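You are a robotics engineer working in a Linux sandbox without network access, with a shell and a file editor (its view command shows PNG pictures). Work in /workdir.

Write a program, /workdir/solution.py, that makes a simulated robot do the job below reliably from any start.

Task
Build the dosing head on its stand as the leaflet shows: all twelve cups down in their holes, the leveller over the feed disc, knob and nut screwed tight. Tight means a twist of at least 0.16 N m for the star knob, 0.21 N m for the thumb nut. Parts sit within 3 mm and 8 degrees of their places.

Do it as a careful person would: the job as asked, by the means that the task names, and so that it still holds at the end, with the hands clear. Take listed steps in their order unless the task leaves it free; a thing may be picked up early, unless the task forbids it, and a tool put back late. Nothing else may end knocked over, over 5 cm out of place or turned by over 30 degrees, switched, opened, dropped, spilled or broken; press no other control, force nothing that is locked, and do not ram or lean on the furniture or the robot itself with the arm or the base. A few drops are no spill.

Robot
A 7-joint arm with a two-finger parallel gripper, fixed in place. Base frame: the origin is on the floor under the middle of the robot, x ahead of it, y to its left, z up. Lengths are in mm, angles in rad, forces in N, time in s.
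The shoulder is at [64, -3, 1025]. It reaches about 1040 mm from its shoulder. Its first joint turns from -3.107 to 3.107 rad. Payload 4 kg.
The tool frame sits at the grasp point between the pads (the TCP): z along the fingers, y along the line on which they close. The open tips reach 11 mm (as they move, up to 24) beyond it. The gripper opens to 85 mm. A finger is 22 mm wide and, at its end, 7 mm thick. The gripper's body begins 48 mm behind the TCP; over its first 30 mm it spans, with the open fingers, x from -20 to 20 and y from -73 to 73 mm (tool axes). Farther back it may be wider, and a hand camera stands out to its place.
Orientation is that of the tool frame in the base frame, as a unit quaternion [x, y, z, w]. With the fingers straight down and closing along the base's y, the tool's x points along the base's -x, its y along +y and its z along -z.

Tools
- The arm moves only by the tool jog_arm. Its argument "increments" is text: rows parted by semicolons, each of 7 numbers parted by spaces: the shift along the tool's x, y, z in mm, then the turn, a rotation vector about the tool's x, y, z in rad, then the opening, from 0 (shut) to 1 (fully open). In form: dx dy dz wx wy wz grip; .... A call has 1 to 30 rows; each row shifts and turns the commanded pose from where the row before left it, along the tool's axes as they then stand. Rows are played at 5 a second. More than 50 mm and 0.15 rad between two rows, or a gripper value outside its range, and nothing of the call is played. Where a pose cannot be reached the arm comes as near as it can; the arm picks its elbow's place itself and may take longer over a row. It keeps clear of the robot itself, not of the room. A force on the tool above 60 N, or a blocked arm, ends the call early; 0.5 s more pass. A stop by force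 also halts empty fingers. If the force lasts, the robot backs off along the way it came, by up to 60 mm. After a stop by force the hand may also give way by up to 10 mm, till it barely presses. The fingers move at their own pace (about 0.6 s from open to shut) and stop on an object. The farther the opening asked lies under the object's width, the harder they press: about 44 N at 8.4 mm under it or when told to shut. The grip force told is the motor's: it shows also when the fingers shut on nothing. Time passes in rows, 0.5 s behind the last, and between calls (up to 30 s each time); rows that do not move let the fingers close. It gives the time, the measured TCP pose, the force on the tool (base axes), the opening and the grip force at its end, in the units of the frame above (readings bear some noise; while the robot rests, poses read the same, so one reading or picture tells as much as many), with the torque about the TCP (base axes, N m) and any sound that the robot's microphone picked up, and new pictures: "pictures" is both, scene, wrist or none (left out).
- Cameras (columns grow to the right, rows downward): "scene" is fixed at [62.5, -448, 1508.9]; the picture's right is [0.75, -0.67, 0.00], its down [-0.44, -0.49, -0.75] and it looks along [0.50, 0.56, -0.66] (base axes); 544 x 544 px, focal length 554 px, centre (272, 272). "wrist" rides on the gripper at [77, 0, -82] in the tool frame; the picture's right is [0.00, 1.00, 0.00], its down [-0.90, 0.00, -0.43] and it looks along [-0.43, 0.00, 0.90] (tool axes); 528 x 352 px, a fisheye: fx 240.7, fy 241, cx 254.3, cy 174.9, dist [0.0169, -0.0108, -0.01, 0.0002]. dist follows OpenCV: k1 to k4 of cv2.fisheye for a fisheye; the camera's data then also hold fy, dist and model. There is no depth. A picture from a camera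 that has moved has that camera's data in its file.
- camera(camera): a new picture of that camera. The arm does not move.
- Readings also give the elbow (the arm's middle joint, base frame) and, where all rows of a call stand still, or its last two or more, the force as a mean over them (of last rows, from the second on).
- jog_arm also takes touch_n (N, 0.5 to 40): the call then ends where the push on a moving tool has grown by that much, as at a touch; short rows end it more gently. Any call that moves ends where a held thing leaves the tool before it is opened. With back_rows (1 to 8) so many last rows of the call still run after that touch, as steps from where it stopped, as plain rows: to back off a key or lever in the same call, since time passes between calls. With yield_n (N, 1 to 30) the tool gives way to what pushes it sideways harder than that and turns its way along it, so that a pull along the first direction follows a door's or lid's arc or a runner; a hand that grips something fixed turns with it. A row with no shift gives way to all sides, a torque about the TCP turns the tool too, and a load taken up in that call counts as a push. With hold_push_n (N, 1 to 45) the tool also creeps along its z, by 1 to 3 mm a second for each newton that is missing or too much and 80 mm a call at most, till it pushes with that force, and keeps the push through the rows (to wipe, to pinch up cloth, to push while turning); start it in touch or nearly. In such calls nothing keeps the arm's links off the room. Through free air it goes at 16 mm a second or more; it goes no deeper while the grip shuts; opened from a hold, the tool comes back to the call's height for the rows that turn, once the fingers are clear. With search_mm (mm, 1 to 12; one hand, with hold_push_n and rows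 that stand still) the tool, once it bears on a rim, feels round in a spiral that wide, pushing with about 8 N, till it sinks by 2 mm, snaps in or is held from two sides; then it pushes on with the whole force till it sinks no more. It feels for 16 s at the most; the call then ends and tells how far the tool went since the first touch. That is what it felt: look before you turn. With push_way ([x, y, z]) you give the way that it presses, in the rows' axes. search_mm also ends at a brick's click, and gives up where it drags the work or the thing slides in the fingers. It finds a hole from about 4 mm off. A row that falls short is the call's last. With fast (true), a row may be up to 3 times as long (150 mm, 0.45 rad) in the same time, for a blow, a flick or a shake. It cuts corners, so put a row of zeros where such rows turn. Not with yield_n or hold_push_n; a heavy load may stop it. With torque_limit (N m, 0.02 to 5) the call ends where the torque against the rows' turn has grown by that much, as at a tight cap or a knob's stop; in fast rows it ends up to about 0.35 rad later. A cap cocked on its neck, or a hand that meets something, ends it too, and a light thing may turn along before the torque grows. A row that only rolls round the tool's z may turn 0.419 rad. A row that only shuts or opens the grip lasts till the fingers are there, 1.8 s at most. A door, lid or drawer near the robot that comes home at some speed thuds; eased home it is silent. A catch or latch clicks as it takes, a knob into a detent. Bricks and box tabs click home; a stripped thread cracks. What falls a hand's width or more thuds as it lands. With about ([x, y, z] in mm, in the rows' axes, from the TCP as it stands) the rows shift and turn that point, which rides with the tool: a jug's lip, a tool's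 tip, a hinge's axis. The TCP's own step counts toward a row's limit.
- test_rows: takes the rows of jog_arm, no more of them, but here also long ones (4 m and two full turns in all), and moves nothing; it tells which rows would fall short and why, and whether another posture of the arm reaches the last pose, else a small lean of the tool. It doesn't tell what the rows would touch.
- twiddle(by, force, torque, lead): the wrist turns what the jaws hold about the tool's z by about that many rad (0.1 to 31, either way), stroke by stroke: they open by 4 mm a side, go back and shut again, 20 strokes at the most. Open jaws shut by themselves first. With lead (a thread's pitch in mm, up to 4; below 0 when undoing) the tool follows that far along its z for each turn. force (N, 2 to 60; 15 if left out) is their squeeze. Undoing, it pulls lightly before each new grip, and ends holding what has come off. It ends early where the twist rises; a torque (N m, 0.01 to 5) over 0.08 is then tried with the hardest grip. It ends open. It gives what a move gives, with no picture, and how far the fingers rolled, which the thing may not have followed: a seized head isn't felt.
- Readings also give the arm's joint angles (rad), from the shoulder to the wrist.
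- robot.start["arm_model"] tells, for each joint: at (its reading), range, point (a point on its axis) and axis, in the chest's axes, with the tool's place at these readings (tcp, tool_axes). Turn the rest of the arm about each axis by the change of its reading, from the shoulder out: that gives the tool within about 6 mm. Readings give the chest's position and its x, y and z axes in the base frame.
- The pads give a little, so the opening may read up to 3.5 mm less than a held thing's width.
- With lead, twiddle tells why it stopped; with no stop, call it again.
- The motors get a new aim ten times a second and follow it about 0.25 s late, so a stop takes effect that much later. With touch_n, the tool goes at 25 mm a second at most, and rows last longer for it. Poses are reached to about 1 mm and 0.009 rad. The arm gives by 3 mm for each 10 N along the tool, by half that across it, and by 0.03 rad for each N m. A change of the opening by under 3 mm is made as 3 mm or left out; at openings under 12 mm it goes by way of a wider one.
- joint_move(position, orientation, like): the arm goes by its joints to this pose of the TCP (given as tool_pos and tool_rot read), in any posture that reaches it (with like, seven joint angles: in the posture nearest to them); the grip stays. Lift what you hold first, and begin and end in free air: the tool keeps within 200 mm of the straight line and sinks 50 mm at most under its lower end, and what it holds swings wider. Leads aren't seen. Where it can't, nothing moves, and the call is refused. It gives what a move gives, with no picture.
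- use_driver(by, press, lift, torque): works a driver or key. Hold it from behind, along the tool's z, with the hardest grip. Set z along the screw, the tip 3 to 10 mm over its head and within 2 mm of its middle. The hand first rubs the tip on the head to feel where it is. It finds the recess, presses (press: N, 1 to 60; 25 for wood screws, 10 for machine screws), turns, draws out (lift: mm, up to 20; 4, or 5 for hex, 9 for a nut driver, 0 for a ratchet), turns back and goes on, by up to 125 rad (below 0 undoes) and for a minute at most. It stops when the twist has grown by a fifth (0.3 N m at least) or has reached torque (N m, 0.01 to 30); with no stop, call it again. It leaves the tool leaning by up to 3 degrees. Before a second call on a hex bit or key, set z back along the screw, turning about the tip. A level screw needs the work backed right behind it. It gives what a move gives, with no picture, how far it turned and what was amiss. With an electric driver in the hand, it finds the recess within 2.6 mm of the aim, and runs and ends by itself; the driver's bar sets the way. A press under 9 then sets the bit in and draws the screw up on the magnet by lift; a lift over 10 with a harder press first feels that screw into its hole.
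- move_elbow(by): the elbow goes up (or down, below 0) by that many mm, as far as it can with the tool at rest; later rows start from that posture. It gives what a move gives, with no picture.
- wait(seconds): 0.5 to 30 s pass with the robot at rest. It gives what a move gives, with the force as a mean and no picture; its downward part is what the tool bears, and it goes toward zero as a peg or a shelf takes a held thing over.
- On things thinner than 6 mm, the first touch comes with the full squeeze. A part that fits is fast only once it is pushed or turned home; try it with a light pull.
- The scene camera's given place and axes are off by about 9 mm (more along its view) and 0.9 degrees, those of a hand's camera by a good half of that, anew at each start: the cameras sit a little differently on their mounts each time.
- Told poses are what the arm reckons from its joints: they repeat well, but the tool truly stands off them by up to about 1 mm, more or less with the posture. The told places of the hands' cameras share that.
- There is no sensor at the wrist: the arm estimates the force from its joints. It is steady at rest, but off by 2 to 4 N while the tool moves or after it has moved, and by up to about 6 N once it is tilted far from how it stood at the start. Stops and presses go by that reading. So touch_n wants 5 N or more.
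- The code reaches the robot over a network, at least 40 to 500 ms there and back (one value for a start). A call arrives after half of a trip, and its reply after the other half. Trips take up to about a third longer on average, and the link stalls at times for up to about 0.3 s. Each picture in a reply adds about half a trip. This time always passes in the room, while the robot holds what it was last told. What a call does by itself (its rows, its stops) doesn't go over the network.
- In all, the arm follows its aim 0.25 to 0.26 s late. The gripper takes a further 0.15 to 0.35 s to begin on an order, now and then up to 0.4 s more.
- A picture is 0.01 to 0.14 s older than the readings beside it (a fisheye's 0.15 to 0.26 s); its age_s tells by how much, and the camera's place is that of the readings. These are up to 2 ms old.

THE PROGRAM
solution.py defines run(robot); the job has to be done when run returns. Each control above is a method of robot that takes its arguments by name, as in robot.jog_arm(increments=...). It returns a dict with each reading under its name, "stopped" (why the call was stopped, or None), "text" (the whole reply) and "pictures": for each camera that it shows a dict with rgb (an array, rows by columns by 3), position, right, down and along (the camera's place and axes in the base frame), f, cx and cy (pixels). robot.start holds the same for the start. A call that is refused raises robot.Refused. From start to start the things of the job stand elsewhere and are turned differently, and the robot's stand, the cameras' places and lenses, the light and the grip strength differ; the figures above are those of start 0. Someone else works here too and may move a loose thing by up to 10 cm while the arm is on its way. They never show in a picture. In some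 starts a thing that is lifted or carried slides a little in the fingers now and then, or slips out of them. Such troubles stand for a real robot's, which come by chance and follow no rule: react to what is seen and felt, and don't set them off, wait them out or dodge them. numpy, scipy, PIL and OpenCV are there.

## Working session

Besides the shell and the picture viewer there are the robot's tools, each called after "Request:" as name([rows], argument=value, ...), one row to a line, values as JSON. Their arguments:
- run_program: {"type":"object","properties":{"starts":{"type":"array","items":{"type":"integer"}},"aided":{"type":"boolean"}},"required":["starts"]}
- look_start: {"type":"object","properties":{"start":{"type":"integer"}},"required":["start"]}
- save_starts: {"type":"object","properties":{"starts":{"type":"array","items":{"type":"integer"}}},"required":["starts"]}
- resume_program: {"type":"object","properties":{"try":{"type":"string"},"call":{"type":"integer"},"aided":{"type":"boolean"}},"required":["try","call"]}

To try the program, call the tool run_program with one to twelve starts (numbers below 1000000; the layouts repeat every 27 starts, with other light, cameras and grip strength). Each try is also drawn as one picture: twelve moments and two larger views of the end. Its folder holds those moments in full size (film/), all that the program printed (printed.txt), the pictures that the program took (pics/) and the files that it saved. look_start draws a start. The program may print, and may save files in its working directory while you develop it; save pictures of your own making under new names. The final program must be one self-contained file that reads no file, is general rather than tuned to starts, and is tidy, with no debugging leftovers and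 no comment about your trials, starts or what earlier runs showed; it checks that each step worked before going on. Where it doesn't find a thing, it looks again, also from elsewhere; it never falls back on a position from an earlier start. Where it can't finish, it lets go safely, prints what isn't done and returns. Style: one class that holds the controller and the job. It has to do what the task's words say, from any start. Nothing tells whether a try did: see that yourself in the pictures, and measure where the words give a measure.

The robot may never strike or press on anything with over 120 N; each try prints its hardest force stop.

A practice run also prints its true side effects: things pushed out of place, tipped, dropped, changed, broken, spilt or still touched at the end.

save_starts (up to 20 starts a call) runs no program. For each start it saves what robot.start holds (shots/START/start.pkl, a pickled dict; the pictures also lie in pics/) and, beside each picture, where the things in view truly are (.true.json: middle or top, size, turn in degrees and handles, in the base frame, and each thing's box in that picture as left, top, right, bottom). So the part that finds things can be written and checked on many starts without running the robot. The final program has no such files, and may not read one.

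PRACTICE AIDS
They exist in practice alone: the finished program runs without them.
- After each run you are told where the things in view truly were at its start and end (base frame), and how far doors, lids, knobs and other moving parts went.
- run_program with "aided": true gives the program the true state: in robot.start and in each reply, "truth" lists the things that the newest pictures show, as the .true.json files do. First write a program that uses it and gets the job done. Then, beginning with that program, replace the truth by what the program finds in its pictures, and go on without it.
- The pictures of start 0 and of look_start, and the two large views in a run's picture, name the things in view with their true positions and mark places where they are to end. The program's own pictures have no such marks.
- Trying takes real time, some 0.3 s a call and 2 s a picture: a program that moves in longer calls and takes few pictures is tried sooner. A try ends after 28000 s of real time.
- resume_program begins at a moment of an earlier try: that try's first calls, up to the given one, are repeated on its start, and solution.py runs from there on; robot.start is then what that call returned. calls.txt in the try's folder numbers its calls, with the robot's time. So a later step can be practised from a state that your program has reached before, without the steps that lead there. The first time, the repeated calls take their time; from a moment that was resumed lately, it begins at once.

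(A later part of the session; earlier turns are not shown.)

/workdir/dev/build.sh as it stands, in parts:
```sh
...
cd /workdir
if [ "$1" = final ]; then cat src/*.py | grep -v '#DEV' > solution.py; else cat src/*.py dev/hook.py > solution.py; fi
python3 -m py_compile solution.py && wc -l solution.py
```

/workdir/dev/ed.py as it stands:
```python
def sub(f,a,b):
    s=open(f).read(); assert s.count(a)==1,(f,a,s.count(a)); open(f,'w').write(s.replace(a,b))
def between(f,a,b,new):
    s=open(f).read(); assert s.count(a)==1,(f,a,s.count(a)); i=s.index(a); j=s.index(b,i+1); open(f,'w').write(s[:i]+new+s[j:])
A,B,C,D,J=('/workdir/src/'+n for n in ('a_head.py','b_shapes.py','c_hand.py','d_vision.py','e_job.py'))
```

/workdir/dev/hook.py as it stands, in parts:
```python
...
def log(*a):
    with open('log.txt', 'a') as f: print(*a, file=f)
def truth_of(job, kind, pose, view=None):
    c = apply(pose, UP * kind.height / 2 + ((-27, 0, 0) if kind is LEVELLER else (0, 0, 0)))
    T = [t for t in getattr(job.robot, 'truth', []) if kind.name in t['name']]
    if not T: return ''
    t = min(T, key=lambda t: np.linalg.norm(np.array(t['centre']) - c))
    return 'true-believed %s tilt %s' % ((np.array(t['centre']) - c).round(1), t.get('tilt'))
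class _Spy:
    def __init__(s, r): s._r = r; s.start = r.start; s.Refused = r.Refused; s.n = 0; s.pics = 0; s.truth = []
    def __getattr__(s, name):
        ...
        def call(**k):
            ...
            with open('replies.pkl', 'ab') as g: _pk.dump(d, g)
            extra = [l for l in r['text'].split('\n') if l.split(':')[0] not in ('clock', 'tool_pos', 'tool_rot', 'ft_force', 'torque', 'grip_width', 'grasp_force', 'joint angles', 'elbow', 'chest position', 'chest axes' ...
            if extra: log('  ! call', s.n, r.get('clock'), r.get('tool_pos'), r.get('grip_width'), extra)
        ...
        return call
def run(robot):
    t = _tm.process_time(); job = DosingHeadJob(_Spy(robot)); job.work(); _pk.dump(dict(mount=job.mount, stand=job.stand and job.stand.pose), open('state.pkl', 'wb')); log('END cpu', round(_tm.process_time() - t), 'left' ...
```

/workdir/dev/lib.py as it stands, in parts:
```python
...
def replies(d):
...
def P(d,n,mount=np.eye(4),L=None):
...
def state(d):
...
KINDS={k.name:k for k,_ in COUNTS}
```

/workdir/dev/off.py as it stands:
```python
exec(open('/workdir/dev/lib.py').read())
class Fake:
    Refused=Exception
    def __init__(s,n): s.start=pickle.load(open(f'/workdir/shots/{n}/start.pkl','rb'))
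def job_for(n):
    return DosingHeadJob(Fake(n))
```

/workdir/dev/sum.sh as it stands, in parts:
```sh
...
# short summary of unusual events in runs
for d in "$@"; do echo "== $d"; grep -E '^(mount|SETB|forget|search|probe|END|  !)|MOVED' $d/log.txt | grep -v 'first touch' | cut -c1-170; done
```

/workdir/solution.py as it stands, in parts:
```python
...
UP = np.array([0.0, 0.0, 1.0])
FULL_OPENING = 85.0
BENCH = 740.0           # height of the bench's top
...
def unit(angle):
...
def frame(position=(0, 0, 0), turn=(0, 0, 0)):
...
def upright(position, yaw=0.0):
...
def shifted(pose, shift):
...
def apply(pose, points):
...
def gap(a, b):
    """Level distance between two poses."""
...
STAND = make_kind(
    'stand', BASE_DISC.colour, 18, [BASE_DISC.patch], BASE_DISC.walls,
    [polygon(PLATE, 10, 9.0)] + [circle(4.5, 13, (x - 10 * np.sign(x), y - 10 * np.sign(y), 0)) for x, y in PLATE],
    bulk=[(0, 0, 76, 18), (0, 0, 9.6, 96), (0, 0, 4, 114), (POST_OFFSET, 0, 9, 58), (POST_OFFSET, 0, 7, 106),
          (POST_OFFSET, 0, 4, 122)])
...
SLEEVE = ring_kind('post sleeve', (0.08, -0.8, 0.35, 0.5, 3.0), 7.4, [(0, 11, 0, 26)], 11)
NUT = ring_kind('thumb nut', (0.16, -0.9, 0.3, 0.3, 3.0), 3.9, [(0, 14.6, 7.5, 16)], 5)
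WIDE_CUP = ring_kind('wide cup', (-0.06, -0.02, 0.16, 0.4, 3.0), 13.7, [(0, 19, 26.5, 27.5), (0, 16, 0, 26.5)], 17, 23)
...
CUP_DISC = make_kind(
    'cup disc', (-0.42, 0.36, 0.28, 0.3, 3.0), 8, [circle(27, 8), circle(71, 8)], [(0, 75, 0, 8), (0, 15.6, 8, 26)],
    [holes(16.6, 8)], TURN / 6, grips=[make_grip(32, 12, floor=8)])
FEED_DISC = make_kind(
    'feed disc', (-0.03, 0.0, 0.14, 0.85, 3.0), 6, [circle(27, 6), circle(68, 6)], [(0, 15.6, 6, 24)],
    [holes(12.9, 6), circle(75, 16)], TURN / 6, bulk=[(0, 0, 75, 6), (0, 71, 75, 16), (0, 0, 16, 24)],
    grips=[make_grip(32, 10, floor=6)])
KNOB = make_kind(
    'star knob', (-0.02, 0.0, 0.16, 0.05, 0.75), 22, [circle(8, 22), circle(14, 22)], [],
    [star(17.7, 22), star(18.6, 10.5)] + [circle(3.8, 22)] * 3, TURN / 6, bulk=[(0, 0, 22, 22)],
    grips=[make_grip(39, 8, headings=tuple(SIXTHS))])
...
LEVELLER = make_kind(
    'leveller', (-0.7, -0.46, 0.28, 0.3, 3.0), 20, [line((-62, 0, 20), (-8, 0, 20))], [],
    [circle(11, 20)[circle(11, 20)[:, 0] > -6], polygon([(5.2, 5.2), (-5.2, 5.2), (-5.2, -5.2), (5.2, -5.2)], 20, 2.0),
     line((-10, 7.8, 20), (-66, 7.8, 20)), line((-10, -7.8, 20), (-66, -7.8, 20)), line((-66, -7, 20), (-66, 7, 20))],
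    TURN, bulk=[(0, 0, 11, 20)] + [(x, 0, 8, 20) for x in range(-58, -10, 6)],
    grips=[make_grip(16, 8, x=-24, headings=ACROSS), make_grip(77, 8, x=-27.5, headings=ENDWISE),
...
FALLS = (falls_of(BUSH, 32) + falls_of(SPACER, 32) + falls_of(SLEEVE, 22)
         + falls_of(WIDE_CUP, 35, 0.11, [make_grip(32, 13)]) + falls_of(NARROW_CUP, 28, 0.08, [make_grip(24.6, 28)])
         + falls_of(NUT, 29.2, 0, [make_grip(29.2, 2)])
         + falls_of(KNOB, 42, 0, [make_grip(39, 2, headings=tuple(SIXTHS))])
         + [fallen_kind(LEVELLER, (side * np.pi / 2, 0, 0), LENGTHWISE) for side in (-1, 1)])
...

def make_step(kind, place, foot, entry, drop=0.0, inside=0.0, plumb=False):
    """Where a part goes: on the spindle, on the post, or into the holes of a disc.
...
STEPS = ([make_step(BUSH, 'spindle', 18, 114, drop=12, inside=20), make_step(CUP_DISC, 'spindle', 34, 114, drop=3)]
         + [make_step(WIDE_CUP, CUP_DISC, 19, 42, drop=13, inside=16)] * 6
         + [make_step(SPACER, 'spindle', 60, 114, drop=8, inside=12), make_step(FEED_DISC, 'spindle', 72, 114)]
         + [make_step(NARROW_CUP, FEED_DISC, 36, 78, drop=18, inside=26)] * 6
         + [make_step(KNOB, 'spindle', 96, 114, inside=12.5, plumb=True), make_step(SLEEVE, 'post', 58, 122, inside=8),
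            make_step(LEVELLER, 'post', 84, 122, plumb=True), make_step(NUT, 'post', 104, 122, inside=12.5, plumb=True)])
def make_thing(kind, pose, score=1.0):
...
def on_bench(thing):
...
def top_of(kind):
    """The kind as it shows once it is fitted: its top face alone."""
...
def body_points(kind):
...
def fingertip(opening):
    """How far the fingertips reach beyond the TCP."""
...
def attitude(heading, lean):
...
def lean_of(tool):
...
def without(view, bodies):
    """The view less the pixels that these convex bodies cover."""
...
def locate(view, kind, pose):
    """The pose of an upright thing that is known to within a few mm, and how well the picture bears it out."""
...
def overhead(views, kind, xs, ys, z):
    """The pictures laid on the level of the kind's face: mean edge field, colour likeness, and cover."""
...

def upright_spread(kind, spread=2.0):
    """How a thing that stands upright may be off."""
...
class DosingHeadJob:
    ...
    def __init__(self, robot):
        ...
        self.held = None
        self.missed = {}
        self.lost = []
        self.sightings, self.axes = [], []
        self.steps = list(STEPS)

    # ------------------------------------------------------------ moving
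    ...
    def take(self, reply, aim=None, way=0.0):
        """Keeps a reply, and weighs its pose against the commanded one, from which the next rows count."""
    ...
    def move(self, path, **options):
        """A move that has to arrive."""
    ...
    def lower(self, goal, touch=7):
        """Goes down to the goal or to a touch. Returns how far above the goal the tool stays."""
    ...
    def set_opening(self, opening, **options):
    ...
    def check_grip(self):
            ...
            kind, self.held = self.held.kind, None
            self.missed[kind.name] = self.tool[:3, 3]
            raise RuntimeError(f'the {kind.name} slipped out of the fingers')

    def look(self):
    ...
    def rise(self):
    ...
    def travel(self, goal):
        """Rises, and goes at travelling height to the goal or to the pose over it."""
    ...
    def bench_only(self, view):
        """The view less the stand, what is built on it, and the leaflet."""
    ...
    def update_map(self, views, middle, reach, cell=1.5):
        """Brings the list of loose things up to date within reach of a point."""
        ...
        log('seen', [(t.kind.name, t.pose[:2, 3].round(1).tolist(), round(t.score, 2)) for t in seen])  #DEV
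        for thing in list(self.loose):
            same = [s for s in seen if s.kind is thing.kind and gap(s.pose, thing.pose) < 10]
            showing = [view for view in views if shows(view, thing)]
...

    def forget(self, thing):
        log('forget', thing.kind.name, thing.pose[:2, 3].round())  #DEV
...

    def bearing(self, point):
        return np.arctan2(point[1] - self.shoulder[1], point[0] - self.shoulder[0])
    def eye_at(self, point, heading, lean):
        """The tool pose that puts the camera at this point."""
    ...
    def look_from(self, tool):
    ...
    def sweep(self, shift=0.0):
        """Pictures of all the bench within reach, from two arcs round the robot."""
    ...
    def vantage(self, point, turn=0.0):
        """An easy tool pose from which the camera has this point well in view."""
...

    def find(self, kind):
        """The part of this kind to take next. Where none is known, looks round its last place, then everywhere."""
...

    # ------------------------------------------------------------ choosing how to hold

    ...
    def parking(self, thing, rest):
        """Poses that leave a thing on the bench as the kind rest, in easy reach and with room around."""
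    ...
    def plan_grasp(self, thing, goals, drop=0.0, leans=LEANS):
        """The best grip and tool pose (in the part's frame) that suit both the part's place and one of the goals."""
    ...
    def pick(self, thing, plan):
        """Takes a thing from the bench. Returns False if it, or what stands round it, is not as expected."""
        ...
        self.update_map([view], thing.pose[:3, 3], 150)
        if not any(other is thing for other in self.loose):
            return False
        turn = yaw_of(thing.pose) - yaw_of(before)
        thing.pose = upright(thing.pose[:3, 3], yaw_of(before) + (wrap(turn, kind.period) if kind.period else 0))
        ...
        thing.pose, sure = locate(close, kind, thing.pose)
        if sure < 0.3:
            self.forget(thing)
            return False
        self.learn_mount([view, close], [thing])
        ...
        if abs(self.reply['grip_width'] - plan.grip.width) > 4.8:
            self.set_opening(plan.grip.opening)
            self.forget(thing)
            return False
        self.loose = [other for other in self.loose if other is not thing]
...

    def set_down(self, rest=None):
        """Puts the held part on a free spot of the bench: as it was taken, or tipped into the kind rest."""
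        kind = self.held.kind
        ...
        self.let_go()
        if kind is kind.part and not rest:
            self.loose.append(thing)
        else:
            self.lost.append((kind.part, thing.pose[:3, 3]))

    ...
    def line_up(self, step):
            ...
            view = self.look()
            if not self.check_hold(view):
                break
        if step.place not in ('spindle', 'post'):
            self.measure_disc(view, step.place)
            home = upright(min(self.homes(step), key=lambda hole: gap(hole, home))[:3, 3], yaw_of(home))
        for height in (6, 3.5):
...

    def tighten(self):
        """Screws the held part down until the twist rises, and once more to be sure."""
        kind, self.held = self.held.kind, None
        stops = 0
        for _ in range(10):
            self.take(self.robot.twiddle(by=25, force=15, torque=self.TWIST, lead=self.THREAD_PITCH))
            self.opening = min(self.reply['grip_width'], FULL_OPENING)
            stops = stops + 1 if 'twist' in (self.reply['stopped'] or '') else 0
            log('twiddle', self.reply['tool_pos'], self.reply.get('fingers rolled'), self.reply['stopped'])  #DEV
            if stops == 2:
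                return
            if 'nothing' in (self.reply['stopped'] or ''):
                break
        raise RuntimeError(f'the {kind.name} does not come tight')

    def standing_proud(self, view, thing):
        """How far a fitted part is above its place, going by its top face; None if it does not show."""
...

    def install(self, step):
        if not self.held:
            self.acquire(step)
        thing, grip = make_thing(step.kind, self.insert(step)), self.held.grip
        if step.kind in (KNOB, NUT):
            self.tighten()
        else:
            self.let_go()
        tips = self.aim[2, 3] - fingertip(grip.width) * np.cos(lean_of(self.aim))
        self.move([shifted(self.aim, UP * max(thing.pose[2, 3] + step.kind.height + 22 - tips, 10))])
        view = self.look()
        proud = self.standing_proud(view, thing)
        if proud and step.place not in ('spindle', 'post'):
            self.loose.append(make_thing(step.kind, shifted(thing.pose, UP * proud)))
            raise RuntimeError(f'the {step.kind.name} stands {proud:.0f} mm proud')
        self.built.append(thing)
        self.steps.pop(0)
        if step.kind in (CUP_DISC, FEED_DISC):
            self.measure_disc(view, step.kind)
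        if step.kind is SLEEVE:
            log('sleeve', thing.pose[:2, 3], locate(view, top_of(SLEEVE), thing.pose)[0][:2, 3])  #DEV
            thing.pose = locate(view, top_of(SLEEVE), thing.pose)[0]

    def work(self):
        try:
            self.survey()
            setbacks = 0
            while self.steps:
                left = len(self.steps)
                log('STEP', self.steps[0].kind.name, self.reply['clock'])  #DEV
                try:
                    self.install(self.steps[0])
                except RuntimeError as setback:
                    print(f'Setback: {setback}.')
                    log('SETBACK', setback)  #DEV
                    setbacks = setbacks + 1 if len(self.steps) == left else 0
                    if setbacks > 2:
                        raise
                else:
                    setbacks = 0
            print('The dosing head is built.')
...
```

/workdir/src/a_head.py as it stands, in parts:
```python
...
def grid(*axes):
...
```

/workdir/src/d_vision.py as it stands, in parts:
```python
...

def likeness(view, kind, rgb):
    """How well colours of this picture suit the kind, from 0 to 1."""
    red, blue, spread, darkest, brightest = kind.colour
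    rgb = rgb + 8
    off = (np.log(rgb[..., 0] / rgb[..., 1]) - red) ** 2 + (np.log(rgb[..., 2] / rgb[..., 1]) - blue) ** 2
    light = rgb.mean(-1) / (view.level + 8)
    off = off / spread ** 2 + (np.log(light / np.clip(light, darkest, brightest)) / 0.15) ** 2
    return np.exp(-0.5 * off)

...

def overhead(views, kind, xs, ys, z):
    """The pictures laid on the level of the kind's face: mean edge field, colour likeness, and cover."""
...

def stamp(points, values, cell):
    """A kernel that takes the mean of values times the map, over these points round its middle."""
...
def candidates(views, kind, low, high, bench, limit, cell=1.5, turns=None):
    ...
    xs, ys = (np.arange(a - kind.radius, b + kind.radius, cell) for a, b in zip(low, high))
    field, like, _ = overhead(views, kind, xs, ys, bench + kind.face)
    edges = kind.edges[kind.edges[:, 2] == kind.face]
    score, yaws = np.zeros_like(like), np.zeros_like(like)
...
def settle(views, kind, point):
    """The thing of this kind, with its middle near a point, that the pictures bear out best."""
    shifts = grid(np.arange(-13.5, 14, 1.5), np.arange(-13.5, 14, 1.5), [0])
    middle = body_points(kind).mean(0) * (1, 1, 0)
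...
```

View /tmp/a.png

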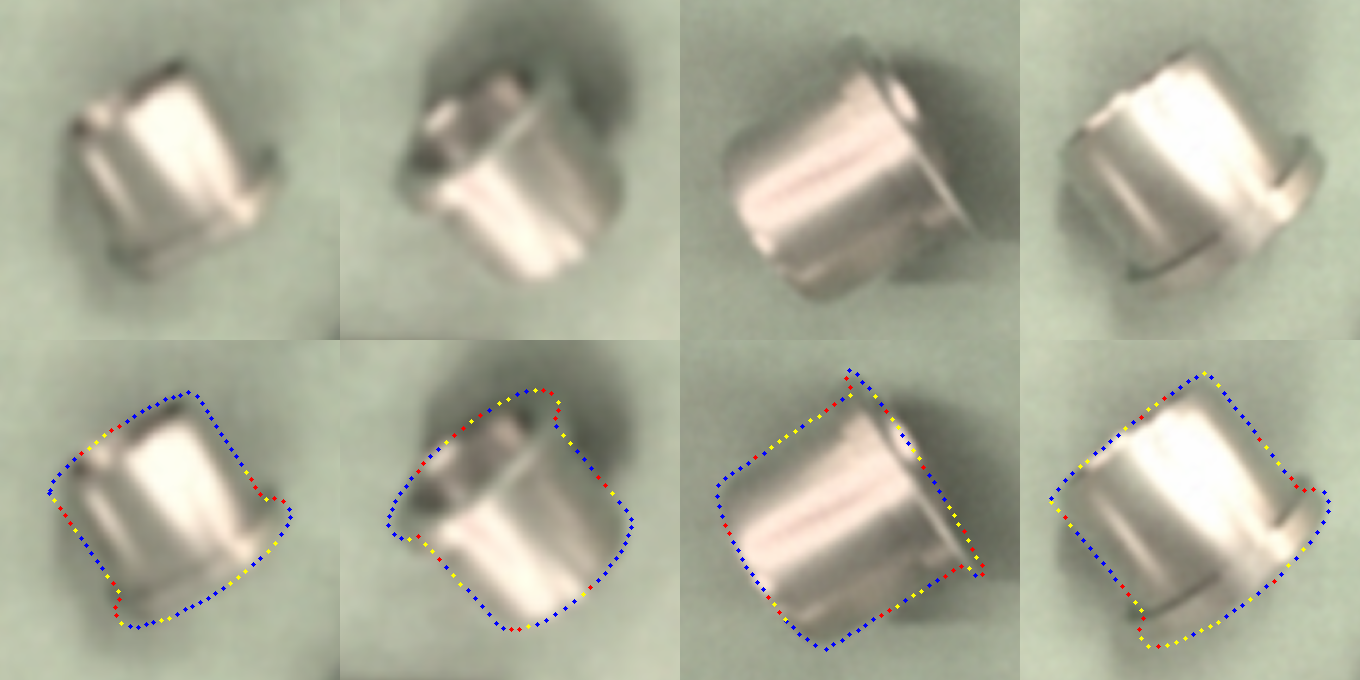

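```bash
cd /workdir && python3 - <<'E'
exec(open('dev/ed.py').read())
sub(B,"def make_step(",'''def rests_of(part):
    """The kinds as which a part may be found after a fall. A disc only ever lands flat."""
    falls = [kind for kind in FALLS if kind.part is part]
    return [part] + falls if falls else []


def make_step(''')
sub(D,"def upright_spread(",'''def strays(views, part, low, high, cell=2.0):
    """Points on the bench where the pictures show some small thing, each with how well its colour suits the part."""
    xs, ys = (np.arange(a, b, cell) for a, b in zip(low, high))
    field, like, _ = overhead(views, part, xs, ys, BENCH + 14)
    strength = np.linalg.norm(field, axis=-1)
    edges, straight = (cv2.GaussianBlur(layer, (0, 0), 14 / cell) for layer in (strength, field))
    colour = cv2.dilate(cv2.GaussianBlur(like, (0, 0), 3 / cell), np.ones((11, 11), np.uint8))
    merit = (edges - np.linalg.norm(straight, axis=-1)) * (0.25 + 0.75 * colour)
    peaks = np.argwhere((merit == cv2.dilate(merit, np.ones((21, 21), np.uint8))) & (merit > 0.02))
    peaks = sorted(peaks, key=lambda peak: -merit[tuple(peak)])
    log('strays', [(int(xs[c]), int(ys[r]), round(float(merit[r, c]), 3), round(float(colour[r, c]), 2)) for r, c in peaks[:6]])  #DEV
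    return [(np.array([xs[column], ys[row], BENCH]), colour[row, column]) for row, column in peaks]


def upright_spread(''')
sub(J,"        self.missed = {}\n        self.lost = []\n","        self.lost = []          # (part, where it was last, the kinds as which it may have come to rest)\n")
sub(J,"            self.missed[kind.name] = self.tool[:3, 3]\n            raise RuntimeError(f'the {kind.name} slipped",
      "            self.lost.append((kind.part, self.tool[:3, 3], rests_of(kind.part)))\n            raise RuntimeError(f'the {kind.part.name} slipped")
sub(J,"        for thing in list(self.loose):\n","        for thing in [thing for thing in self.loose if thing.kind is thing.kind.part and on_bench(thing)]:\n")
between(J,"    def forget(","    def bearing(",'''    def forget(self, thing, rests=()):
        log('forget', thing.kind.name, thing.pose[:2, 3].round())  #DEV
        self.loose = [other for other in self.loose if other is not thing]
        self.lost.append((thing.kind.part, thing.pose[:3, 3], rests))

    def recognise(self, views, rests, middle, reach):
        """Adds to the map the unknown thing within reach of a point that best suits one of these kinds."""
        known = [apply(thing.pose, 1.1 * body_points(thing.kind)) for thing in self.loose]
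        views = [without(self.bench_only(view), known) for view in views]
        found = []
        for point, colour in strays(views, rests[0].part, middle[:2] - reach, middle[:2] + reach)[:5]:
            near = sorted(views, key=lambda view: gap(view.camera, frame(point)))[:4]
            for kind in rests:
                thing = settle(near, kind, point)
                found.append(((thing.score + 0.05 * (kind is kind.part)) * (0.6 + 0.4 * colour), thing))
        score, thing = max(found, key=lambda item: item[0], default=(0, None))
        log('recognise', [(t.kind.name, t.pose[:2, 3].round().tolist(), round(float(s), 2)) for s, t in sorted(found, key=lambda i: -i[0])[:4]], thing and truth_of(self, thing.kind.part, thing.pose @ thing.kind.body))  #DEV
        if score > 0.33:
            self.loose.append(make_thing(thing.kind, thing.pose))

''')
between(J,"    def find(","    # ------------------------------------------------------------ choosing how to hold",'''    def known(self, part):
        """The loose things that are taken for this part, the surest first, and how many of them are still needed."""
        things = sorted((thing for thing in self.loose if thing.kind.part is part), key=lambda thing: -thing.score)
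        return things, sum(step.kind is part for step in self.steps)

    def short_of(self, part):
        things, needed = self.known(part)
        return len(things) < needed

    def seek(self, part, spot, rests):
        """Looks from side after side round the last place of a part that was moved or, given its rests, has fallen."""
        self.opening = FULL_OPENING
        spot, views = np.array([*spot[:2], BENCH]), []
        for turn in (0.0, 1.6, -1.6):
            if not rests and not self.short_of(part):
                return
            views.append(self.look_from(self.vantage(spot, turn)))
            if not rests:
                self.update_map(views, spot, 220)
        if rests or (rests_of(part) and self.short_of(part)):
            self.recognise(views, rests or rests_of(part), spot, 260)
            self.update_map(views, spot, 220)

    def find(self, part):
        """The thing to take next as this part. Lost things are looked for first; if none is known, all the bench."""
        middle = self.shoulder + (480, 150, 0)
        for shift in (0.0, 0.18, None):
            while self.lost:
                self.seek(*self.lost.pop())
            things, needed = self.known(part)
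            if things:
                return max(things[:needed], key=lambda thing: (
                    thing.kind is not part, not on_bench(thing), gap(thing.pose, frame(self.shoulder))))
            if shift is not None:
                views = self.sweep(shift)
                self.update_map(views, middle, 700, cell=2.0)
                if rests_of(part) and self.short_of(part):
                    self.recognise(views, rests_of(part), middle, 700)
        raise RuntimeError(f'no {part.name} was found')

''')
sub(J,"""        if not any(other is thing for other in self.loose):
            return False
""","""        if not any(other is thing for other in self.loose) or any(self.short_of(part) for part, _, _ in self.lost):
            return False
""")
sub(J,"""        if sure < 0.3:
            self.forget(thing)
""","""        log('sure', kind.name, round(sure, 2))  #DEV
        if sure < (0.3 if kind is kind.part else 0.2):
            self.forget(thing, () if kind is kind.part else rests_of(kind.part))
""")
sub(J,"""            self.set_opening(plan.grip.opening)
            self.forget(thing)
""","""            self.set_opening(plan.grip.opening)
            self.forget(thing, [rest for rest in rests_of(kind.part) if rest is not kind or rest.solids])
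""")
sub(J,"            self.lost.append((kind.part, thing.pose[:3, 3]))","            self.lost.append((kind.part, thing.pose[:3, 3], rests_of(kind.part)))")
sub(J,"        if kind is kind.part and not rest:\n","        if kind is kind.part and not rest and trusted:\n")
sub(J,'''    def set_down(self, rest=None):
        """Puts the held part on a free spot of the bench: as it was taken, or tipped into the kind rest."""''','''    def set_down(self, rest=None, trusted=True):
        """Puts the held part on a free spot of the bench: as it was taken, or tipped into the kind rest.

        Unless it stands upright and is trusted to, it is looked at afresh before it is taken again.
        """''')
sub(J,"""            if not self.check_hold(view):
                break
""","""            if not self.check_hold(view):
                break
            if step.plumb:
                raise RuntimeError(f'the {step.kind.name} has shifted in the fingers')
""")
between(J,"    def install(","def run(robot)",'''    def install(self, step):
        """Fits the step's part and sees that it is home."""
        self.acquire(step)
        thing, grip = make_thing(step.kind, self.insert(step)), self.held.grip
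        tight = self.tighten() if step.kind in (KNOB, NUT) else self.let_go()
        tips = self.aim[2, 3] - fingertip(grip.width) * np.cos(lean_of(self.aim))
        self.move([shifted(self.aim, UP * max(thing.pose[2, 3] + step.kind.height + 22 - tips, 10))])
        view = self.look()
        proud = self.standing_proud(view, thing)
        if proud is None:
            self.opening = FULL_OPENING
            proud = self.standing_proud(self.look_from(self.vantage(thing.pose[:3, 3] * (1, 1, 0) + UP * BENCH)), thing)
        if proud is None:
            self.lost.append((step.kind, thing.pose[:3, 3], rests_of(step.kind)))
            raise RuntimeError(f'the {step.kind.name} is not in its place')
        if step.kind in (KNOB, NUT) and (proud or not tight):
            self.faults.append(f'tightening the {step.kind.name}')
        elif proud:
            self.loose.append(make_thing(step.kind, shifted(thing.pose, UP * proud)))
            raise RuntimeError(f'the {step.kind.name} stands {proud:.0f} mm proud')
        self.built.append(thing)
        self.steps.pop(0)
        if step.kind in (CUP_DISC, FEED_DISC):
            self.measure_disc(view, step.kind)
        if step.kind is SLEEVE:
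            log('sleeve', thing.pose[:2, 3], locate(view, top_of(SLEEVE), thing.pose)[0][:2, 3])  #DEV
            thing.pose = locate(view, top_of(SLEEVE), thing.pose)[0]

    def persist(self, action, tries):
        """Does an action, and after a setback does it again, beginning with empty fingers."""
        for _ in range(tries):
            try:
                if self.held:
                    self.set_down(trusted=False)
                action()
                return True
            except (RuntimeError, self.robot.Refused) as setback:
                print(f'Setback: {setback}.')
                log('SETBACK', setback)  #DEV
        return False

    def stand_clear(self):
        """Goes up and back from the work. A part that could not be set down is first lowered until it bears."""
        self.travel(self.eye_at(self.shoulder * (1, 1, 0) + 450 * unit(self.bearing(self.tool[:3, 3])) + UP * (BENCH + 350),
                                self.bearing(self.tool[:3, 3]), 0.0))

    def work(self):
        going = self.persist(self.survey, 2)
        while going and self.steps:
            log('STEP', self.steps[0].kind.name, self.reply['clock'])  #DEV
            going = self.persist(lambda: self.install(self.steps[0]), 7)
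        if not self.persist(self.stand_clear, 2) and self.held:
            self.lower(shifted(self.aim, -UP * 300))
            self.let_go()
            self.persist(self.stand_clear, 1)
        undone = self.faults + [step.kind.name for step in self.steps]
        print(f'Not done: {", ".join(undone)}.' if undone else 'The dosing head is built.')


''')
sub(J,'''"""Goes up and back from the work. A part that could not be set down is first lowered until it bears."""
        self.travel(self.eye_at(self.shoulder * (1, 1, 0) + 450 * unit(self.bearing(self.tool[:3, 3])) + UP * (BENCH + 350),
                                self.bearing(self.tool[:3, 3]), 0.0))''','''"""Goes up and back from the work."""
        bearing = self.bearing(self.tool[:3, 3])
        self.travel(self.eye_at(self.shoulder * (1, 1, 0) + 450 * unit(bearing) + UP * (BENCH + 350), bearing, 0.0))''')
between(J,"    def tighten(","    def standing_proud(",'''    def tighten(self):
        """Screws the held part down until the twist rises, and once more to be sure. Returns whether it did."""
        self.held, stops = None, 0
        for _ in range(10):
            self.take(self.robot.twiddle(by=25, force=15, torque=self.TWIST, lead=self.THREAD_PITCH))
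            self.opening = min(self.reply['grip_width'], FULL_OPENING)
            stops = stops + 1 if 'twist' in (self.reply['stopped'] or '') else 0
            log('twiddle', self.reply['tool_pos'], self.reply.get('fingers rolled'), self.reply['stopped'])  #DEV
            if stops == 2 or 'nothing' in (self.reply['stopped'] or ''):
                break
        return stops == 2

''')
sub(J,"        self.steps = list(STEPS)\n","        self.steps, self.faults = list(STEPS), []\n")

h=open('dev/hook.py').read()
h=h[:h.index('def truth_of')]+'''def truth_of(job, kind, pose, view=None):
    c = apply(pose @ kind.body, UP * kind.part.height / 2 + ((-27, 0, 0) if kind.part is LEVELLER else (0, 0, 0)))
    T = [t for t in getattr(job.robot, 'truth', []) if kind.part.name in t['name']]
    if not T: return ''
    t = min(T, key=lambda t: np.linalg.norm(np.array(t['centre']) - c))
    return 'true-believed %s tilt %s' % ((np.array(t['centre']) - c).round(1), t.get('tilt'))
'''+h[h.index('class _Spy'):h.index('def run(robot)')]+'''def _snap(job):
    pack = lambda t: (t.kind.name, t.pose.copy(), t.score)
    return dict(mount=job.mount, stand=job.stand and job.stand.pose.copy(), leaflet=job.leaflet, work_area=job.work_area, shoulder=job.shoulder,
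                loose=[pack(t) for t in job.loose], built=[pack(t) for t in job.built], left=len(job.steps), pic=job.robot.pics, call=job.robot.n)
class _Job(DosingHeadJob):
    snaps = None
    def _keep(s, tag, **more):
        s.snaps = (s.snaps or []) + [dict(_snap(s), tag=tag, **more)]; _pk.dump(s.snaps, open('snaps.pkl', 'wb'))
    def survey(s):
        super().survey(); s._keep('survey')
    def recognise(s, views, rests, middle, reach):
        s._keep('recognise', n=len(views), rests=[k.name for k in rests], middle=middle, reach=reach); super().recognise(views, rests, middle, reach)
def run(robot):
    t = _tm.process_time(); job = _Job(_Spy(robot)); job.work(); _pk.dump(_snap(job), open('state.pkl', 'wb')); log('END cpu', round(_tm.process_time() - t), 'left', len(job.steps))
'''
open('dev/hook.py','w').write(h)
E
cat > dev/exp_drop.py <<'E'
# practice only: lets chosen parts fall from a tilted hand, then runs the recovery on each
import random
def run(robot):
    job = _Job(_Spy(robot)); job.survey(); rnd=random.Random(int(_tm.time()))
    for part in PARTS:
        step=[s for s in STEPS if s.kind is part][0]; log('STEP',part.name)
        def drop():
            for _ in range(5):
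                thing=min(job.known(part)[0] or [job.find(part)],key=lambda t:gap(t.pose,frame(job.shoulder)))
                plan=job.plan_grasp(thing,[thing.pose],3,[0.8,0.7,0.9]) or job.plan_grasp(thing,[thing.pose],3)
                if job.pick(thing,plan): break
                job.find(part)
            fake=make_thing(WIDE_CUP,thing.pose); spot=job.parking(fake,WIDE_CUP)[0][:3,3]; b=job.bearing(spot)+rnd.uniform(-2,2)
            tool=shifted(attitude(b,-0.6),spot+UP*70); job.travel(tool); job.lower(tool)
            if rnd.random()<FLIP: job.travel(job.aim); job.travel(shifted(attitude(job.bearing(spot)+rnd.choice((-1.4,1.4)),0.9),spot+UP*70)); job.move([job.aim@frame(turn=(0,0,-np.sign(job.reply['joint angles'][6])*3.0))]); job.lower(shifted(job.aim,UP*(BENCH+75-job.aim[2,3])))
            job.held=None; job.set_opening(85); job.rise()
            if abs(job.aim[2,1])>.05 or job.aim[2,0]*job.aim[2,2]>0 and 0: pass
            job.lost.append((part,spot,rests_of(part)))
        def recover():
            job.acquire(step); log('GOT',part.name,truth_of(job,part,job.tool@job.held.pose)); job.set_down()
        job.persist(drop,1); job.persist(recover,3)
    job.persist(job.stand_clear,2)
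    _pk.dump(_snap(job), open('state.pkl', 'wb'))
E
mk(){ (cat src/*.py dev/hook.py; echo "$1"; cat dev/exp_drop.py) > solution.py; python3 -m py_compile solution.py; }; declare -f mk > dev/mk.sh
mk "PARTS=(WIDE_CUP,NARROW_CUP,NUT,KNOB,SLEEVE,SPACER,LEVELLER); FLIP=0"
cat > /tmp/s.py <<'E'
exec(open('/workdir/dev/off.py').read())
d='runs/017_start5'; S=state(d); L=replies(d); j=job_for(5); j.stand=make_thing(STAND,S['stand']); j.leaflet=S['leaflet']
seen=eval([l for l in open(d+'/log.txt') if l.startswith('seen')][0][5:])
for name,spot,a,b in S['notes']:
    j.loose=[make_thing(KINDS[n],upright((*xy,BENCH))) for n,xy,_ in seen if n!='leveller' and np.hypot(*(spot[:2]-xy))>40]
    t0=time.time(); print(name,spot); j.recognise([P(d,n,S['mount'],L) for n in range(a,a+3)],rests_of(KINDS[name]),spot,260); print(round(time.time()-t0))
E
python3 /tmp/s.py
```

```text
thumb nut [ 506.77 -225.26  740.  ]
strays [(520, -225, 0.464, 0.8), (566, -413, 0.146, 0.4), (636, -281, 0.137, 0.03), (572, -331, 0.13, 0.04), (414, -67, 0.116, 0.03), (632, -409, 0.112, 0.13)]
recognise [('toppled thumb nut', [514.0, -232.0], 0.74), ('thumb nut', [515.0, -236.0], 0.6), ('upturned thumb nut', [515.0, -235.0], 0.39), ('toppled thumb nut', [414.0, -54.0], 0.3)] 
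2
star knob [473.36 220.93 740.  ]
strays [(473, 232, 0.456, 0.77), (455, 276, 0.373, 0.69), (229, 202, 0.338, 0.71), (443, 438, 0.337, 0.6), (397, 372, 0.328, 0.65), (597, 90, 0.295, 0.61)]
recognise [('toppled star knob', [463.0, 233.0], 0.76), ('toppled star knob', [402.0, 385.0], 0.52), ('upturned star knob', [397.0, 380.0], 0.44), ('star knob', [441.0, 291.0], 0.43)] 
6
wide cup [524.18  53.23 740.  ]
strays [(536, 17, 0.458, 0.78), (594, 75, 0.396, 0.79), (500, 109, 0.39, 0.77), (606, -172, 0.385, 0.74), (620, 77, 0.372, 0.78), (414, -56, 0.354, 0.77)]
recognise [('toppled wide cup', [609.0, -185.0], 0.4), ('toppled wide cup', [503.0, 123.0], 0.4), ('wide cup', [501.0, 121.0], 0.33), ('upturned wide cup', [500.0, 123.0], 0.33)] 
4
narrow cup [441.91 386.56 740.  ]
strays [(469, 350, 0.413, 0.92), (437, 384, 0.407, 0.94), (455, 550, 0.328, 0.71), (447, 440, 0.277, 0.7), (463, 626, 0.201, 0.81), (401, 284, 0.196, 0.45)]
recognise [('toppled narrow cup', [453.0, 374.0], 0.55), ('upturned narrow cup', [461.0, 564.0], 0.5), ('toppled narrow cup', [465.0, 365.0], 0.43), ('toppled narrow cup', [459.0, 566.0], 0.38)] 
6
thrust bush [401.73 198.83 740.  ]
strays [(407, 180, 0.378, 0.73), (407, 212, 0.368, 0.72), (473, 344, 0.225, 0.16), (533, 56, 0.208, 0.13), (451, 146, 0.2, 0.39), (431, 372, 0.171, 0.15)]
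recognise [('toppled thrust bush', [410.0, 200.0], 0.76), ('thrust bush', [410.0, 200.0], 0.51), ('toppled thrust bush', [408.0, 195.0], 0.45), ('toppled thrust bush', [451.0, 133.0], 0.45)] 
3
```

```bash
cd /workdir && python3 - <<'E'
exec(open('dev/ed.py').read())
between(D,"def overhead(","def stamp(",'''def overhead(views, xs, ys, z, measure):
    """The pictures laid on the level z: the mean over them of measure(view, rgb), and how well each cell is covered."""
    total, cover = None, np.zeros((len(ys), len(xs), 1), np.float32)
    for view in views:
        eye = view.camera[:3, 3]
        span = 1.15 * (eye[2] - z)
        columns, rows = np.flatnonzero(abs(xs - eye[0]) < span), np.flatnonzero(abs(ys - eye[1]) < span)
        if min(len(columns), len(rows)) < 8:
            continue
        window = np.s_[rows[0]:rows[-1] + 1, columns[0]:columns[-1] + 1]
        x, y = np.meshgrid(xs[columns], ys[rows])
        pixels = project(view, np.stack([x, y, np.full_like(x, z)], -1))
        weight = sample(view.clear, pixels) * np.maximum(0, 1 - ((x - eye[0]) ** 2 + (y - eye[1]) ** 2) / span ** 2)
        total[window] += measure(view, sample(view.image, pixels)) * weight[..., None]
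        cover[window] += weight[..., None]
    return total / (cover + 0.03), cover[..., 0]


'''.replace("total, cover = None, np.zeros((len(ys), len(xs), 1), np.float32)","total, cover = (np.zeros((len(ys), len(xs), depth), np.float32) for depth in (3, 1))").replace("the mean over them of measure(view, rgb), and how well each cell is covered.","the mean of the three layers that measure(view, rgb) gives, and the cover."))
sub(D,"    field, like, _ = overhead(views, kind, xs, ys, bench + kind.face)\n","""    field = overhead(views, xs, ys, bench + kind.face,
                     lambda view, rgb: np.dstack([edge_field(rgb, 4.0), likeness(view, kind, rgb)]))[0]
    like = field[..., 2]
""")
sub(D,"def likeness(",'''def tint(rgb):
    """log(red / green) and log(blue / green), which a shadow hardly changes."""
    return np.log((rgb[..., ::2] + 8) / (rgb[..., 1:2] + 8))


def likeness(''')
sub(D,"""    rgb = rgb + 8
    off = (np.log(rgb[..., 0] / rgb[..., 1]) - red) ** 2 + (np.log(rgb[..., 2] / rgb[..., 1]) - blue) ** 2
    light = rgb.mean(-1) / (view.level + 8)
    off = off / spread ** 2 + (np.log(light / np.clip(light, darkest, brightest)) / 0.15) ** 2
""","""    light = (rgb.mean(-1) + 8) / (view.level + 8)
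    off = ((tint(rgb) - (red, blue)) ** 2).sum(-1) / spread ** 2
    off += (np.log(light / np.clip(light, darkest, brightest)) / 0.15) ** 2
""")
between(D,"def strays(","def upright_spread(",'''def strays(views, part, low, high, cell=2.0):
    """Points where a small thing differs in tint from the bench, each with how well its colour suits the part."""
    xs, ys = (np.arange(a, b, cell) for a, b in zip(low, high))
    layers, cover = overhead(views, xs, ys, BENCH + 14, lambda view, rgb: np.dstack([tint(rgb), likeness(view, part, rgb)]))
    tints, seen = layers[..., :2] * (1 + 0.03 / np.maximum(cover, 0.1))[..., None], cover > 0.1
    if not seen.any():
        return []
    tints = np.clip(128 + 250 * (tints - np.median(tints[seen], axis=0)) * seen[..., None], 0, 255).astype(np.uint8)
    off = np.linalg.norm([tints[..., i] - cv2.medianBlur(tints[..., i].copy(), 51).astype(float) for i in (0, 1)], axis=0)
    off = np.clip(off / 20 - 0.25, 0, 1) * seen
    area, suited = (cv2.GaussianBlur(layer, (0, 0), 10 / cell) for layer in (off, off * layers[..., 2]))
    merit = 0.25 * area + 0.75 * suited
    peaks = np.argwhere((merit == cv2.dilate(merit, np.ones((21, 21), np.uint8))) & (merit > 0.05))
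    peaks = sorted(map(tuple, peaks), key=lambda peak: -merit[peak])
    log('strays', [(int(xs[c]), int(ys[r]), round(float(merit[r, c]), 2), round(float(suited[r, c] / area[r, c]), 2)) for r, c in peaks[:6]])  #DEV
    return [(np.array([xs[peak[1]], ys[peak[0]], BENCH]), suited[peak] / area[peak]) for peak in peaks]


''')
E
python3 /tmp/s.py
```

```text
thumb nut [ 506.77 -225.26  740.  ]
strays [(514, -233, 0.48, 0.58), (578, -413, 0.38, 0.22), (580, -457, 0.36, 0.24), (316, -307, 0.26, 0.02), (312, -141, 0.26, 0.01), (246, -197, 0.26, 0.02)]
recognise [('toppled thumb nut', [514.0, -232.0], 0.67), ('thumb nut', [515.0, -236.0], 0.54), ('upturned thumb nut', [515.0, -235.0], 0.35), ('toppled thumb nut', [570.0, -408.0], 0.23)] 
2
star knob [473.36 220.93 740.  ]
strays [(283, 258, 0.68, 0.62), (281, 44, 0.6, 0.55), (463, 232, 0.53, 0.74), (249, 90, 0.4, 0.29), (325, 220, 0.36, 0.32), (321, 146, 0.3, 0.09)]
recognise [('toppled star knob', [463.0, 233.0], 0.74), ('star knob', [465.0, 237.0], 0.29), ('upturned star knob', [463.0, 230.0], 0.28), ('toppled star knob', [274.0, 250.0], 0.16)] 
6
wide cup [524.18  53.23 740.  ]
strays [(264, 107, 0.56, 0.46), (632, 311, 0.54, 0.69), (266, -50, 0.52, 0.39), (536, 45, 0.5, 0.73), (328, -2, 0.33, 0.22), (444, 251, 0.26, 0.58)]
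recognise [('toppled wide cup', [536.0, 45.0], 0.41), ('wide cup', [530.0, 42.0], 0.31), ('upturned wide cup', [533.0, 45.0], 0.31), ('toppled wide cup', [646.0, 311.0], 0.18)] 
4
narrow cup [441.91 386.56 740.  ]
strays [(457, 370, 0.51, 0.85), (327, 398, 0.25, 0.05), (229, 350, 0.25, 0.02), (281, 244, 0.25, 0.0), (321, 126, 0.24, 0.0), (209, 298, 0.23, 0.0)]
recognise [('toppled narrow cup', [459.0, 370.0], 0.75), ('upturned narrow cup', [450.0, 378.0], 0.28), ('narrow cup', [458.0, 372.0], 0.25), ('toppled narrow cup', [322.0, 121.0], 0.16)] 
6
thrust bush [401.73 198.83 740.  ]
strays [(409, 198, 0.54, 0.6), (451, 138, 0.3, 0.27), (217, 236, 0.3, 0.08), (279, 160, 0.27, 0.07), (259, 30, 0.27, 0.06), (255, 124, 0.26, 0.02)]
recognise [('toppled thrust bush', [411.0, 200.0], 0.72), ('thrust bush', [411.0, 200.0], 0.48), ('thrust bush', [455.0, 127.0], 0.45), ('toppled thrust bush', [454.0, 131.0], 0.43)] 
3
```

```bash
cd /workdir && python3 - <<'E'
exec(open('dev/ed.py').read())
sub(J,"        for point, colour in strays(views, rests[0].part, middle[:2] - reach, middle[:2] + reach)[:5]:","        for point, colour in [(middle, 0.6)] + strays(views, rests[0].part, middle[:2] - reach, middle[:2] + reach)[:8]:")
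sub(D,"grid(np.arange(-13.5, 14, 1.5), np.arange(-13.5, 14, 1.5), [0])","grid(np.arange(-10.5, 11, 1.5), np.arange(-10.5, 11, 1.5), [0])")
s=open(J).read().replace("middle = self.shoulder + (480, 150, 0)\n        for shift in (0.0, 0.18, None)","middle = self.shoulder * (1, 1, 0) + (480, 150, BENCH)\n        for shift in (0.0, 0.18, None)"); open(J,'w').write(s)
E
source dev/mk.sh; mk "PARTS=(WIDE_CUP,NARROW_CUP,NUT,KNOB,SLEEVE,SPACER,WIDE_CUP); FLIP=0"
```

```text
(no output)
```

Request:
run_program(starts=[8,9], aided=true)

```text
start 8: the program crashed; ended at 132 s after 51 calls; force stops 0; side effects: none; picture: runs/018_start8/film.png
truly, at the start (base frame, mm): thrust bush middle [368.0, 196.0, 748.0], turned 160.0 degrees; cup disc middle [447.0, 434.0, 753.0], turned -90.0 degrees; wide cup middle [393.0, 705.0, 754.0], turned 179.0 degrees; wide cup middle [453.0, 613.0, 754.0], turned 16.0 degrees; wide cup middle [350.0, 580.0, 754.0], turned -31.0 degrees; wide cup middle [521.0, 702.0, 754.0], turned -18.0 degrees; wide cup middle [345.0, 286.0, 754.0], turned 64.0 degrees; wide cup middle [442.0, 552.0, 754.0], turned -179.0 degrees; dose spacer middle [318.0, 137.0, 746.0], turned -28.0 degrees; feed disc middle [598.0, 6.0, 752.0], turned 91.0 degrees; narrow cup middle [320.0, -80.0, 763.0], turned 143.0 degrees; narrow cup middle [335.0, 10.0, 763.0], turned 126.0 degrees; narrow cup middle [431.0, -138.0, 763.0], turned 62.0 degrees; narrow cup middle [637.0, -134.0, 763.0], turned -77.0 degrees; narrow cup middle [344.0, -148.0, 763.0], turned -175.0 degrees; narrow cup middle [563.0, -189.0, 763.0], turned -150.0 degrees
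truly, at the end (base frame, mm): 
Traceback (most recent call last):
  File "solution.py", line 1538, in run
    job.persist(drop,1); job.persist(recover,3)
                         ~~~~~~~~~~~^^^^^^^^^^^
  File "solution.py", line 1445, in persist
    action()
    ~~~~~~^^
  File "solution.py", line 1537, in recover
    job.acquire(step); log('GOT',part.name,truth_of(job,part,job.tool@job.held.pose)); job.set_down()
    ~~~~~~~~~~~^^^^^^
  File "solution.py", line 1290, in acquire
    plan = self.plan_grasp(thing, self.homes(step), step.drop, [0.0] if step.plumb else self.LEANS)
                                  ~~~~~~~~~~^^^^^^
  File "solution.py", line 1090, in homes
    centres = apply(self.latest(step.place).pose, HOLE_PITCH * unit(SIXTHS + TURN / 12))
                    ~~~~~~~~~~~^^^^^^^^^^^^
  File "solution.py", line 1077, in latest
    return [thing for thing in self.built if thing.kind is kind][-1]
           ~~~~~~~~~~~~~~~~~~~~~~~~~~~~~~~~~~~~~~~~~~~~~~~~~~~~~^^^^
IndexError: list index out of range

start 9: the program crashed; ended at 132 s after 51 calls; force stops 0; side effects: none; picture: runs/018_start9/film.png
truly, at the start (base frame, mm): thrust bush middle [651.0, 524.0, 748.0], turned -131.0 degrees; cup disc middle [693.0, 353.0, 753.0], turned -88.0 degrees; wide cup middle [507.0, 219.0, 754.0], turned 114.0 degrees; wide cup middle [552.0, 448.0, 754.0], turned 48.0 degrees; wide cup middle [422.0, 223.0, 754.0], turned -1.0 degrees; wide cup middle [431.0, 395.0, 754.0], turned -143.0 degrees; wide cup middle [435.0, 307.0, 754.0], turned -113.0 degrees; wide cup middle [527.0, 530.0, 754.0], turned 17.0 degrees; dose spacer middle [578.0, 384.0, 746.0], turned -70.0 degrees; feed disc middle [669.0, -78.0, 752.0], turned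 -104.0 degrees; narrow cup middle [462.0, -70.0, 763.0], turned -94.0 degrees; narrow cup middle [398.0, -172.0, 763.0], turned 70.0 degrees; narrow cup middle [522.0, -68.0, 763.0], turned -158.0 degrees; narrow cup middle [895.0, -166.0, 763.0], turned 39.0 degrees; narrow cup middle [509.0, 150.0, 763.0], turned -132.0 degrees; narrow cup middle [545.0, -275.0, 763.0], turned -69.0 degrees
truly, at the end (base frame, mm): cup disc middle [693.0, 353.0, 753.0], turned -88.0 degrees; wide cup middle [507.0, 219.0, 754.0], turned 114.0 degrees; wide cup middle [552.0, 448.0, 754.0], turned 48.0 degrees; wide cup middle [551.0, -139.0, 754.0], turned -38.0 degrees; wide cup middle [431.0, 395.0, 754.0], turned -143.0 degrees; wide cup middle [435.0, 307.0, 754.0], turned -113.0 degrees; wide cup middle [527.0, 530.0, 754.0], turned 17.0 degrees; dose spacer middle [578.0, 384.0, 746.0], turned -70.0 degrees; feed disc middle [669.0, -78.0, 752.0], turned -104.0 degrees; narrow cup middle [462.0, -70.0, 763.0], turned -94.0 degrees; narrow cup middle [398.0, -172.0, 763.0], turned 70.0 degrees; narrow cup middle [522.0, -68.0, 763.0], turned -158.0 degrees; narrow cup middle [895.0, -166.0, 763.0], turned 39.0 degrees; narrow cup middle [509.0, 150.0, 763.0], turned -132.0 degrees; narrow cup middle [545.0, -275.0, 763.0], turned -69.0 degrees; post sleeve middle [530.0, 311.0, 753.0], turned 174.0 degrees
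Traceback (most recent call last):
  File "solution.py", line 1538, in run
    job.persist(drop,1); job.persist(recover,3)
                         ~~~~~~~~~~~^^^^^^^^^^^
  File "solution.py", line 1445, in persist
    action()
    ~~~~~~^^
  File "solution.py", line 1537, in recover
    job.acquire(step); log('GOT',part.name,truth_of(job,part,job.tool@job.held.pose)); job.set_down()
    ~~~~~~~~~~~^^^^^^
  File "solution.py", line 1290, in acquire
    plan = self.plan_grasp(thing, self.homes(step), step.drop, [0.0] if step.plumb else self.LEANS)
                                  ~~~~~~~~~~^^^^^^
  File "solution.py", line 1090, in homes
    centres = apply(self.latest(step.place).pose, HOLE_PITCH * unit(SIXTHS + TURN / 12))
                    ~~~~~~~~~~~^^^^^^^^^^^^
  File "solution.py", line 1077, in latest
    return [thing for thing in self.built if thing.kind is kind][-1]
           ~~~~~~~~~~~~~~~~~~~~~~~~~~~~~~~~~~~~~~~~~~~~~~~~~~~~~^^^^
IndexError: list index out of range
```

```bash
cd /workdir && grep -hE "^(strays|recog)" runs/018_start*/log.txt | cut -c1-250; cat > dev/exp_drop.py <<'E'
# practice only: lays chosen parts on their side or upside down, then runs the recovery on each
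def run(robot):
    job = _Job(_Spy(robot)); job.survey()
    for part,times in PARTS:
        step=make_step(part,'spindle',120,124); log('STEP',part.name); falls=rests_of(part)[1:]
        def spoil():
            goal=falls[-1] if times==2 else falls[0]
            for _ in range(6):
                job.find(part); things=job.known(part)[0]
                thing=min(things,key=lambda t:(t.kind is part,gap(t.pose,frame(job.shoulder))))
                rest=goal if thing.kind is goal.righted else goal.righted
                if thing.kind is goal: return
                if not job.shift(thing,rest): job.shift(thing)
        def recover():
            job.acquire(step); log('GOT',part.name,truth_of(job,part,job.tool@job.held.pose)); job.set_down()
        job.persist(spoil,1); log('SPOILT'); job.persist(recover,3)
    job.persist(job.stand_clear,2)
    _pk.dump(_snap(job), open('state.pkl', 'wb'))
E
source dev/mk.sh; mk "PARTS=((WIDE_CUP,2),(NARROW_CUP,2),(NUT,2),(KNOB,2),(SLEEVE,1),(SPACER,1),(LEVELLER,2))"
```

```text
strays [(545, -362, 0.39, 0.44), (261, 35, 0.31, 0.15), (261, -70, 0.28, 0.08), (261, -156, 0.24, 0.07), (281, -232, 0.23, 0.04), (645, -350, 0.23, 0.04)]
recognise [('toppled wide cup', [656.0, -359.0], 0.18), ('toppled wide cup', [272.0, -66.0], 0.18), ('toppled wide cup', [429.0, -356.0], 0.17), ('toppled wide cup', [535.0, -360.0], 0.15)] 
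strays [(312, -222, 0.62, 0.67), (310, -16, 0.61, 0.54), (258, -174, 0.56, 0.45), (366, -182, 0.45, 0.61), (384, -228, 0.4, 0.36), (380, -52, 0.32, 0.34)]
recognise [('toppled wide cup', [373.0, -63.0], 0.19), ('toppled wide cup', [373.0, -240.0], 0.17), ('toppled wide cup', [373.0, -282.0], 0.17), ('toppled wide cup', [377.0, -172.0], 0.14)] true-believed [177.8 -75.8  -3.5] tilt 180
```

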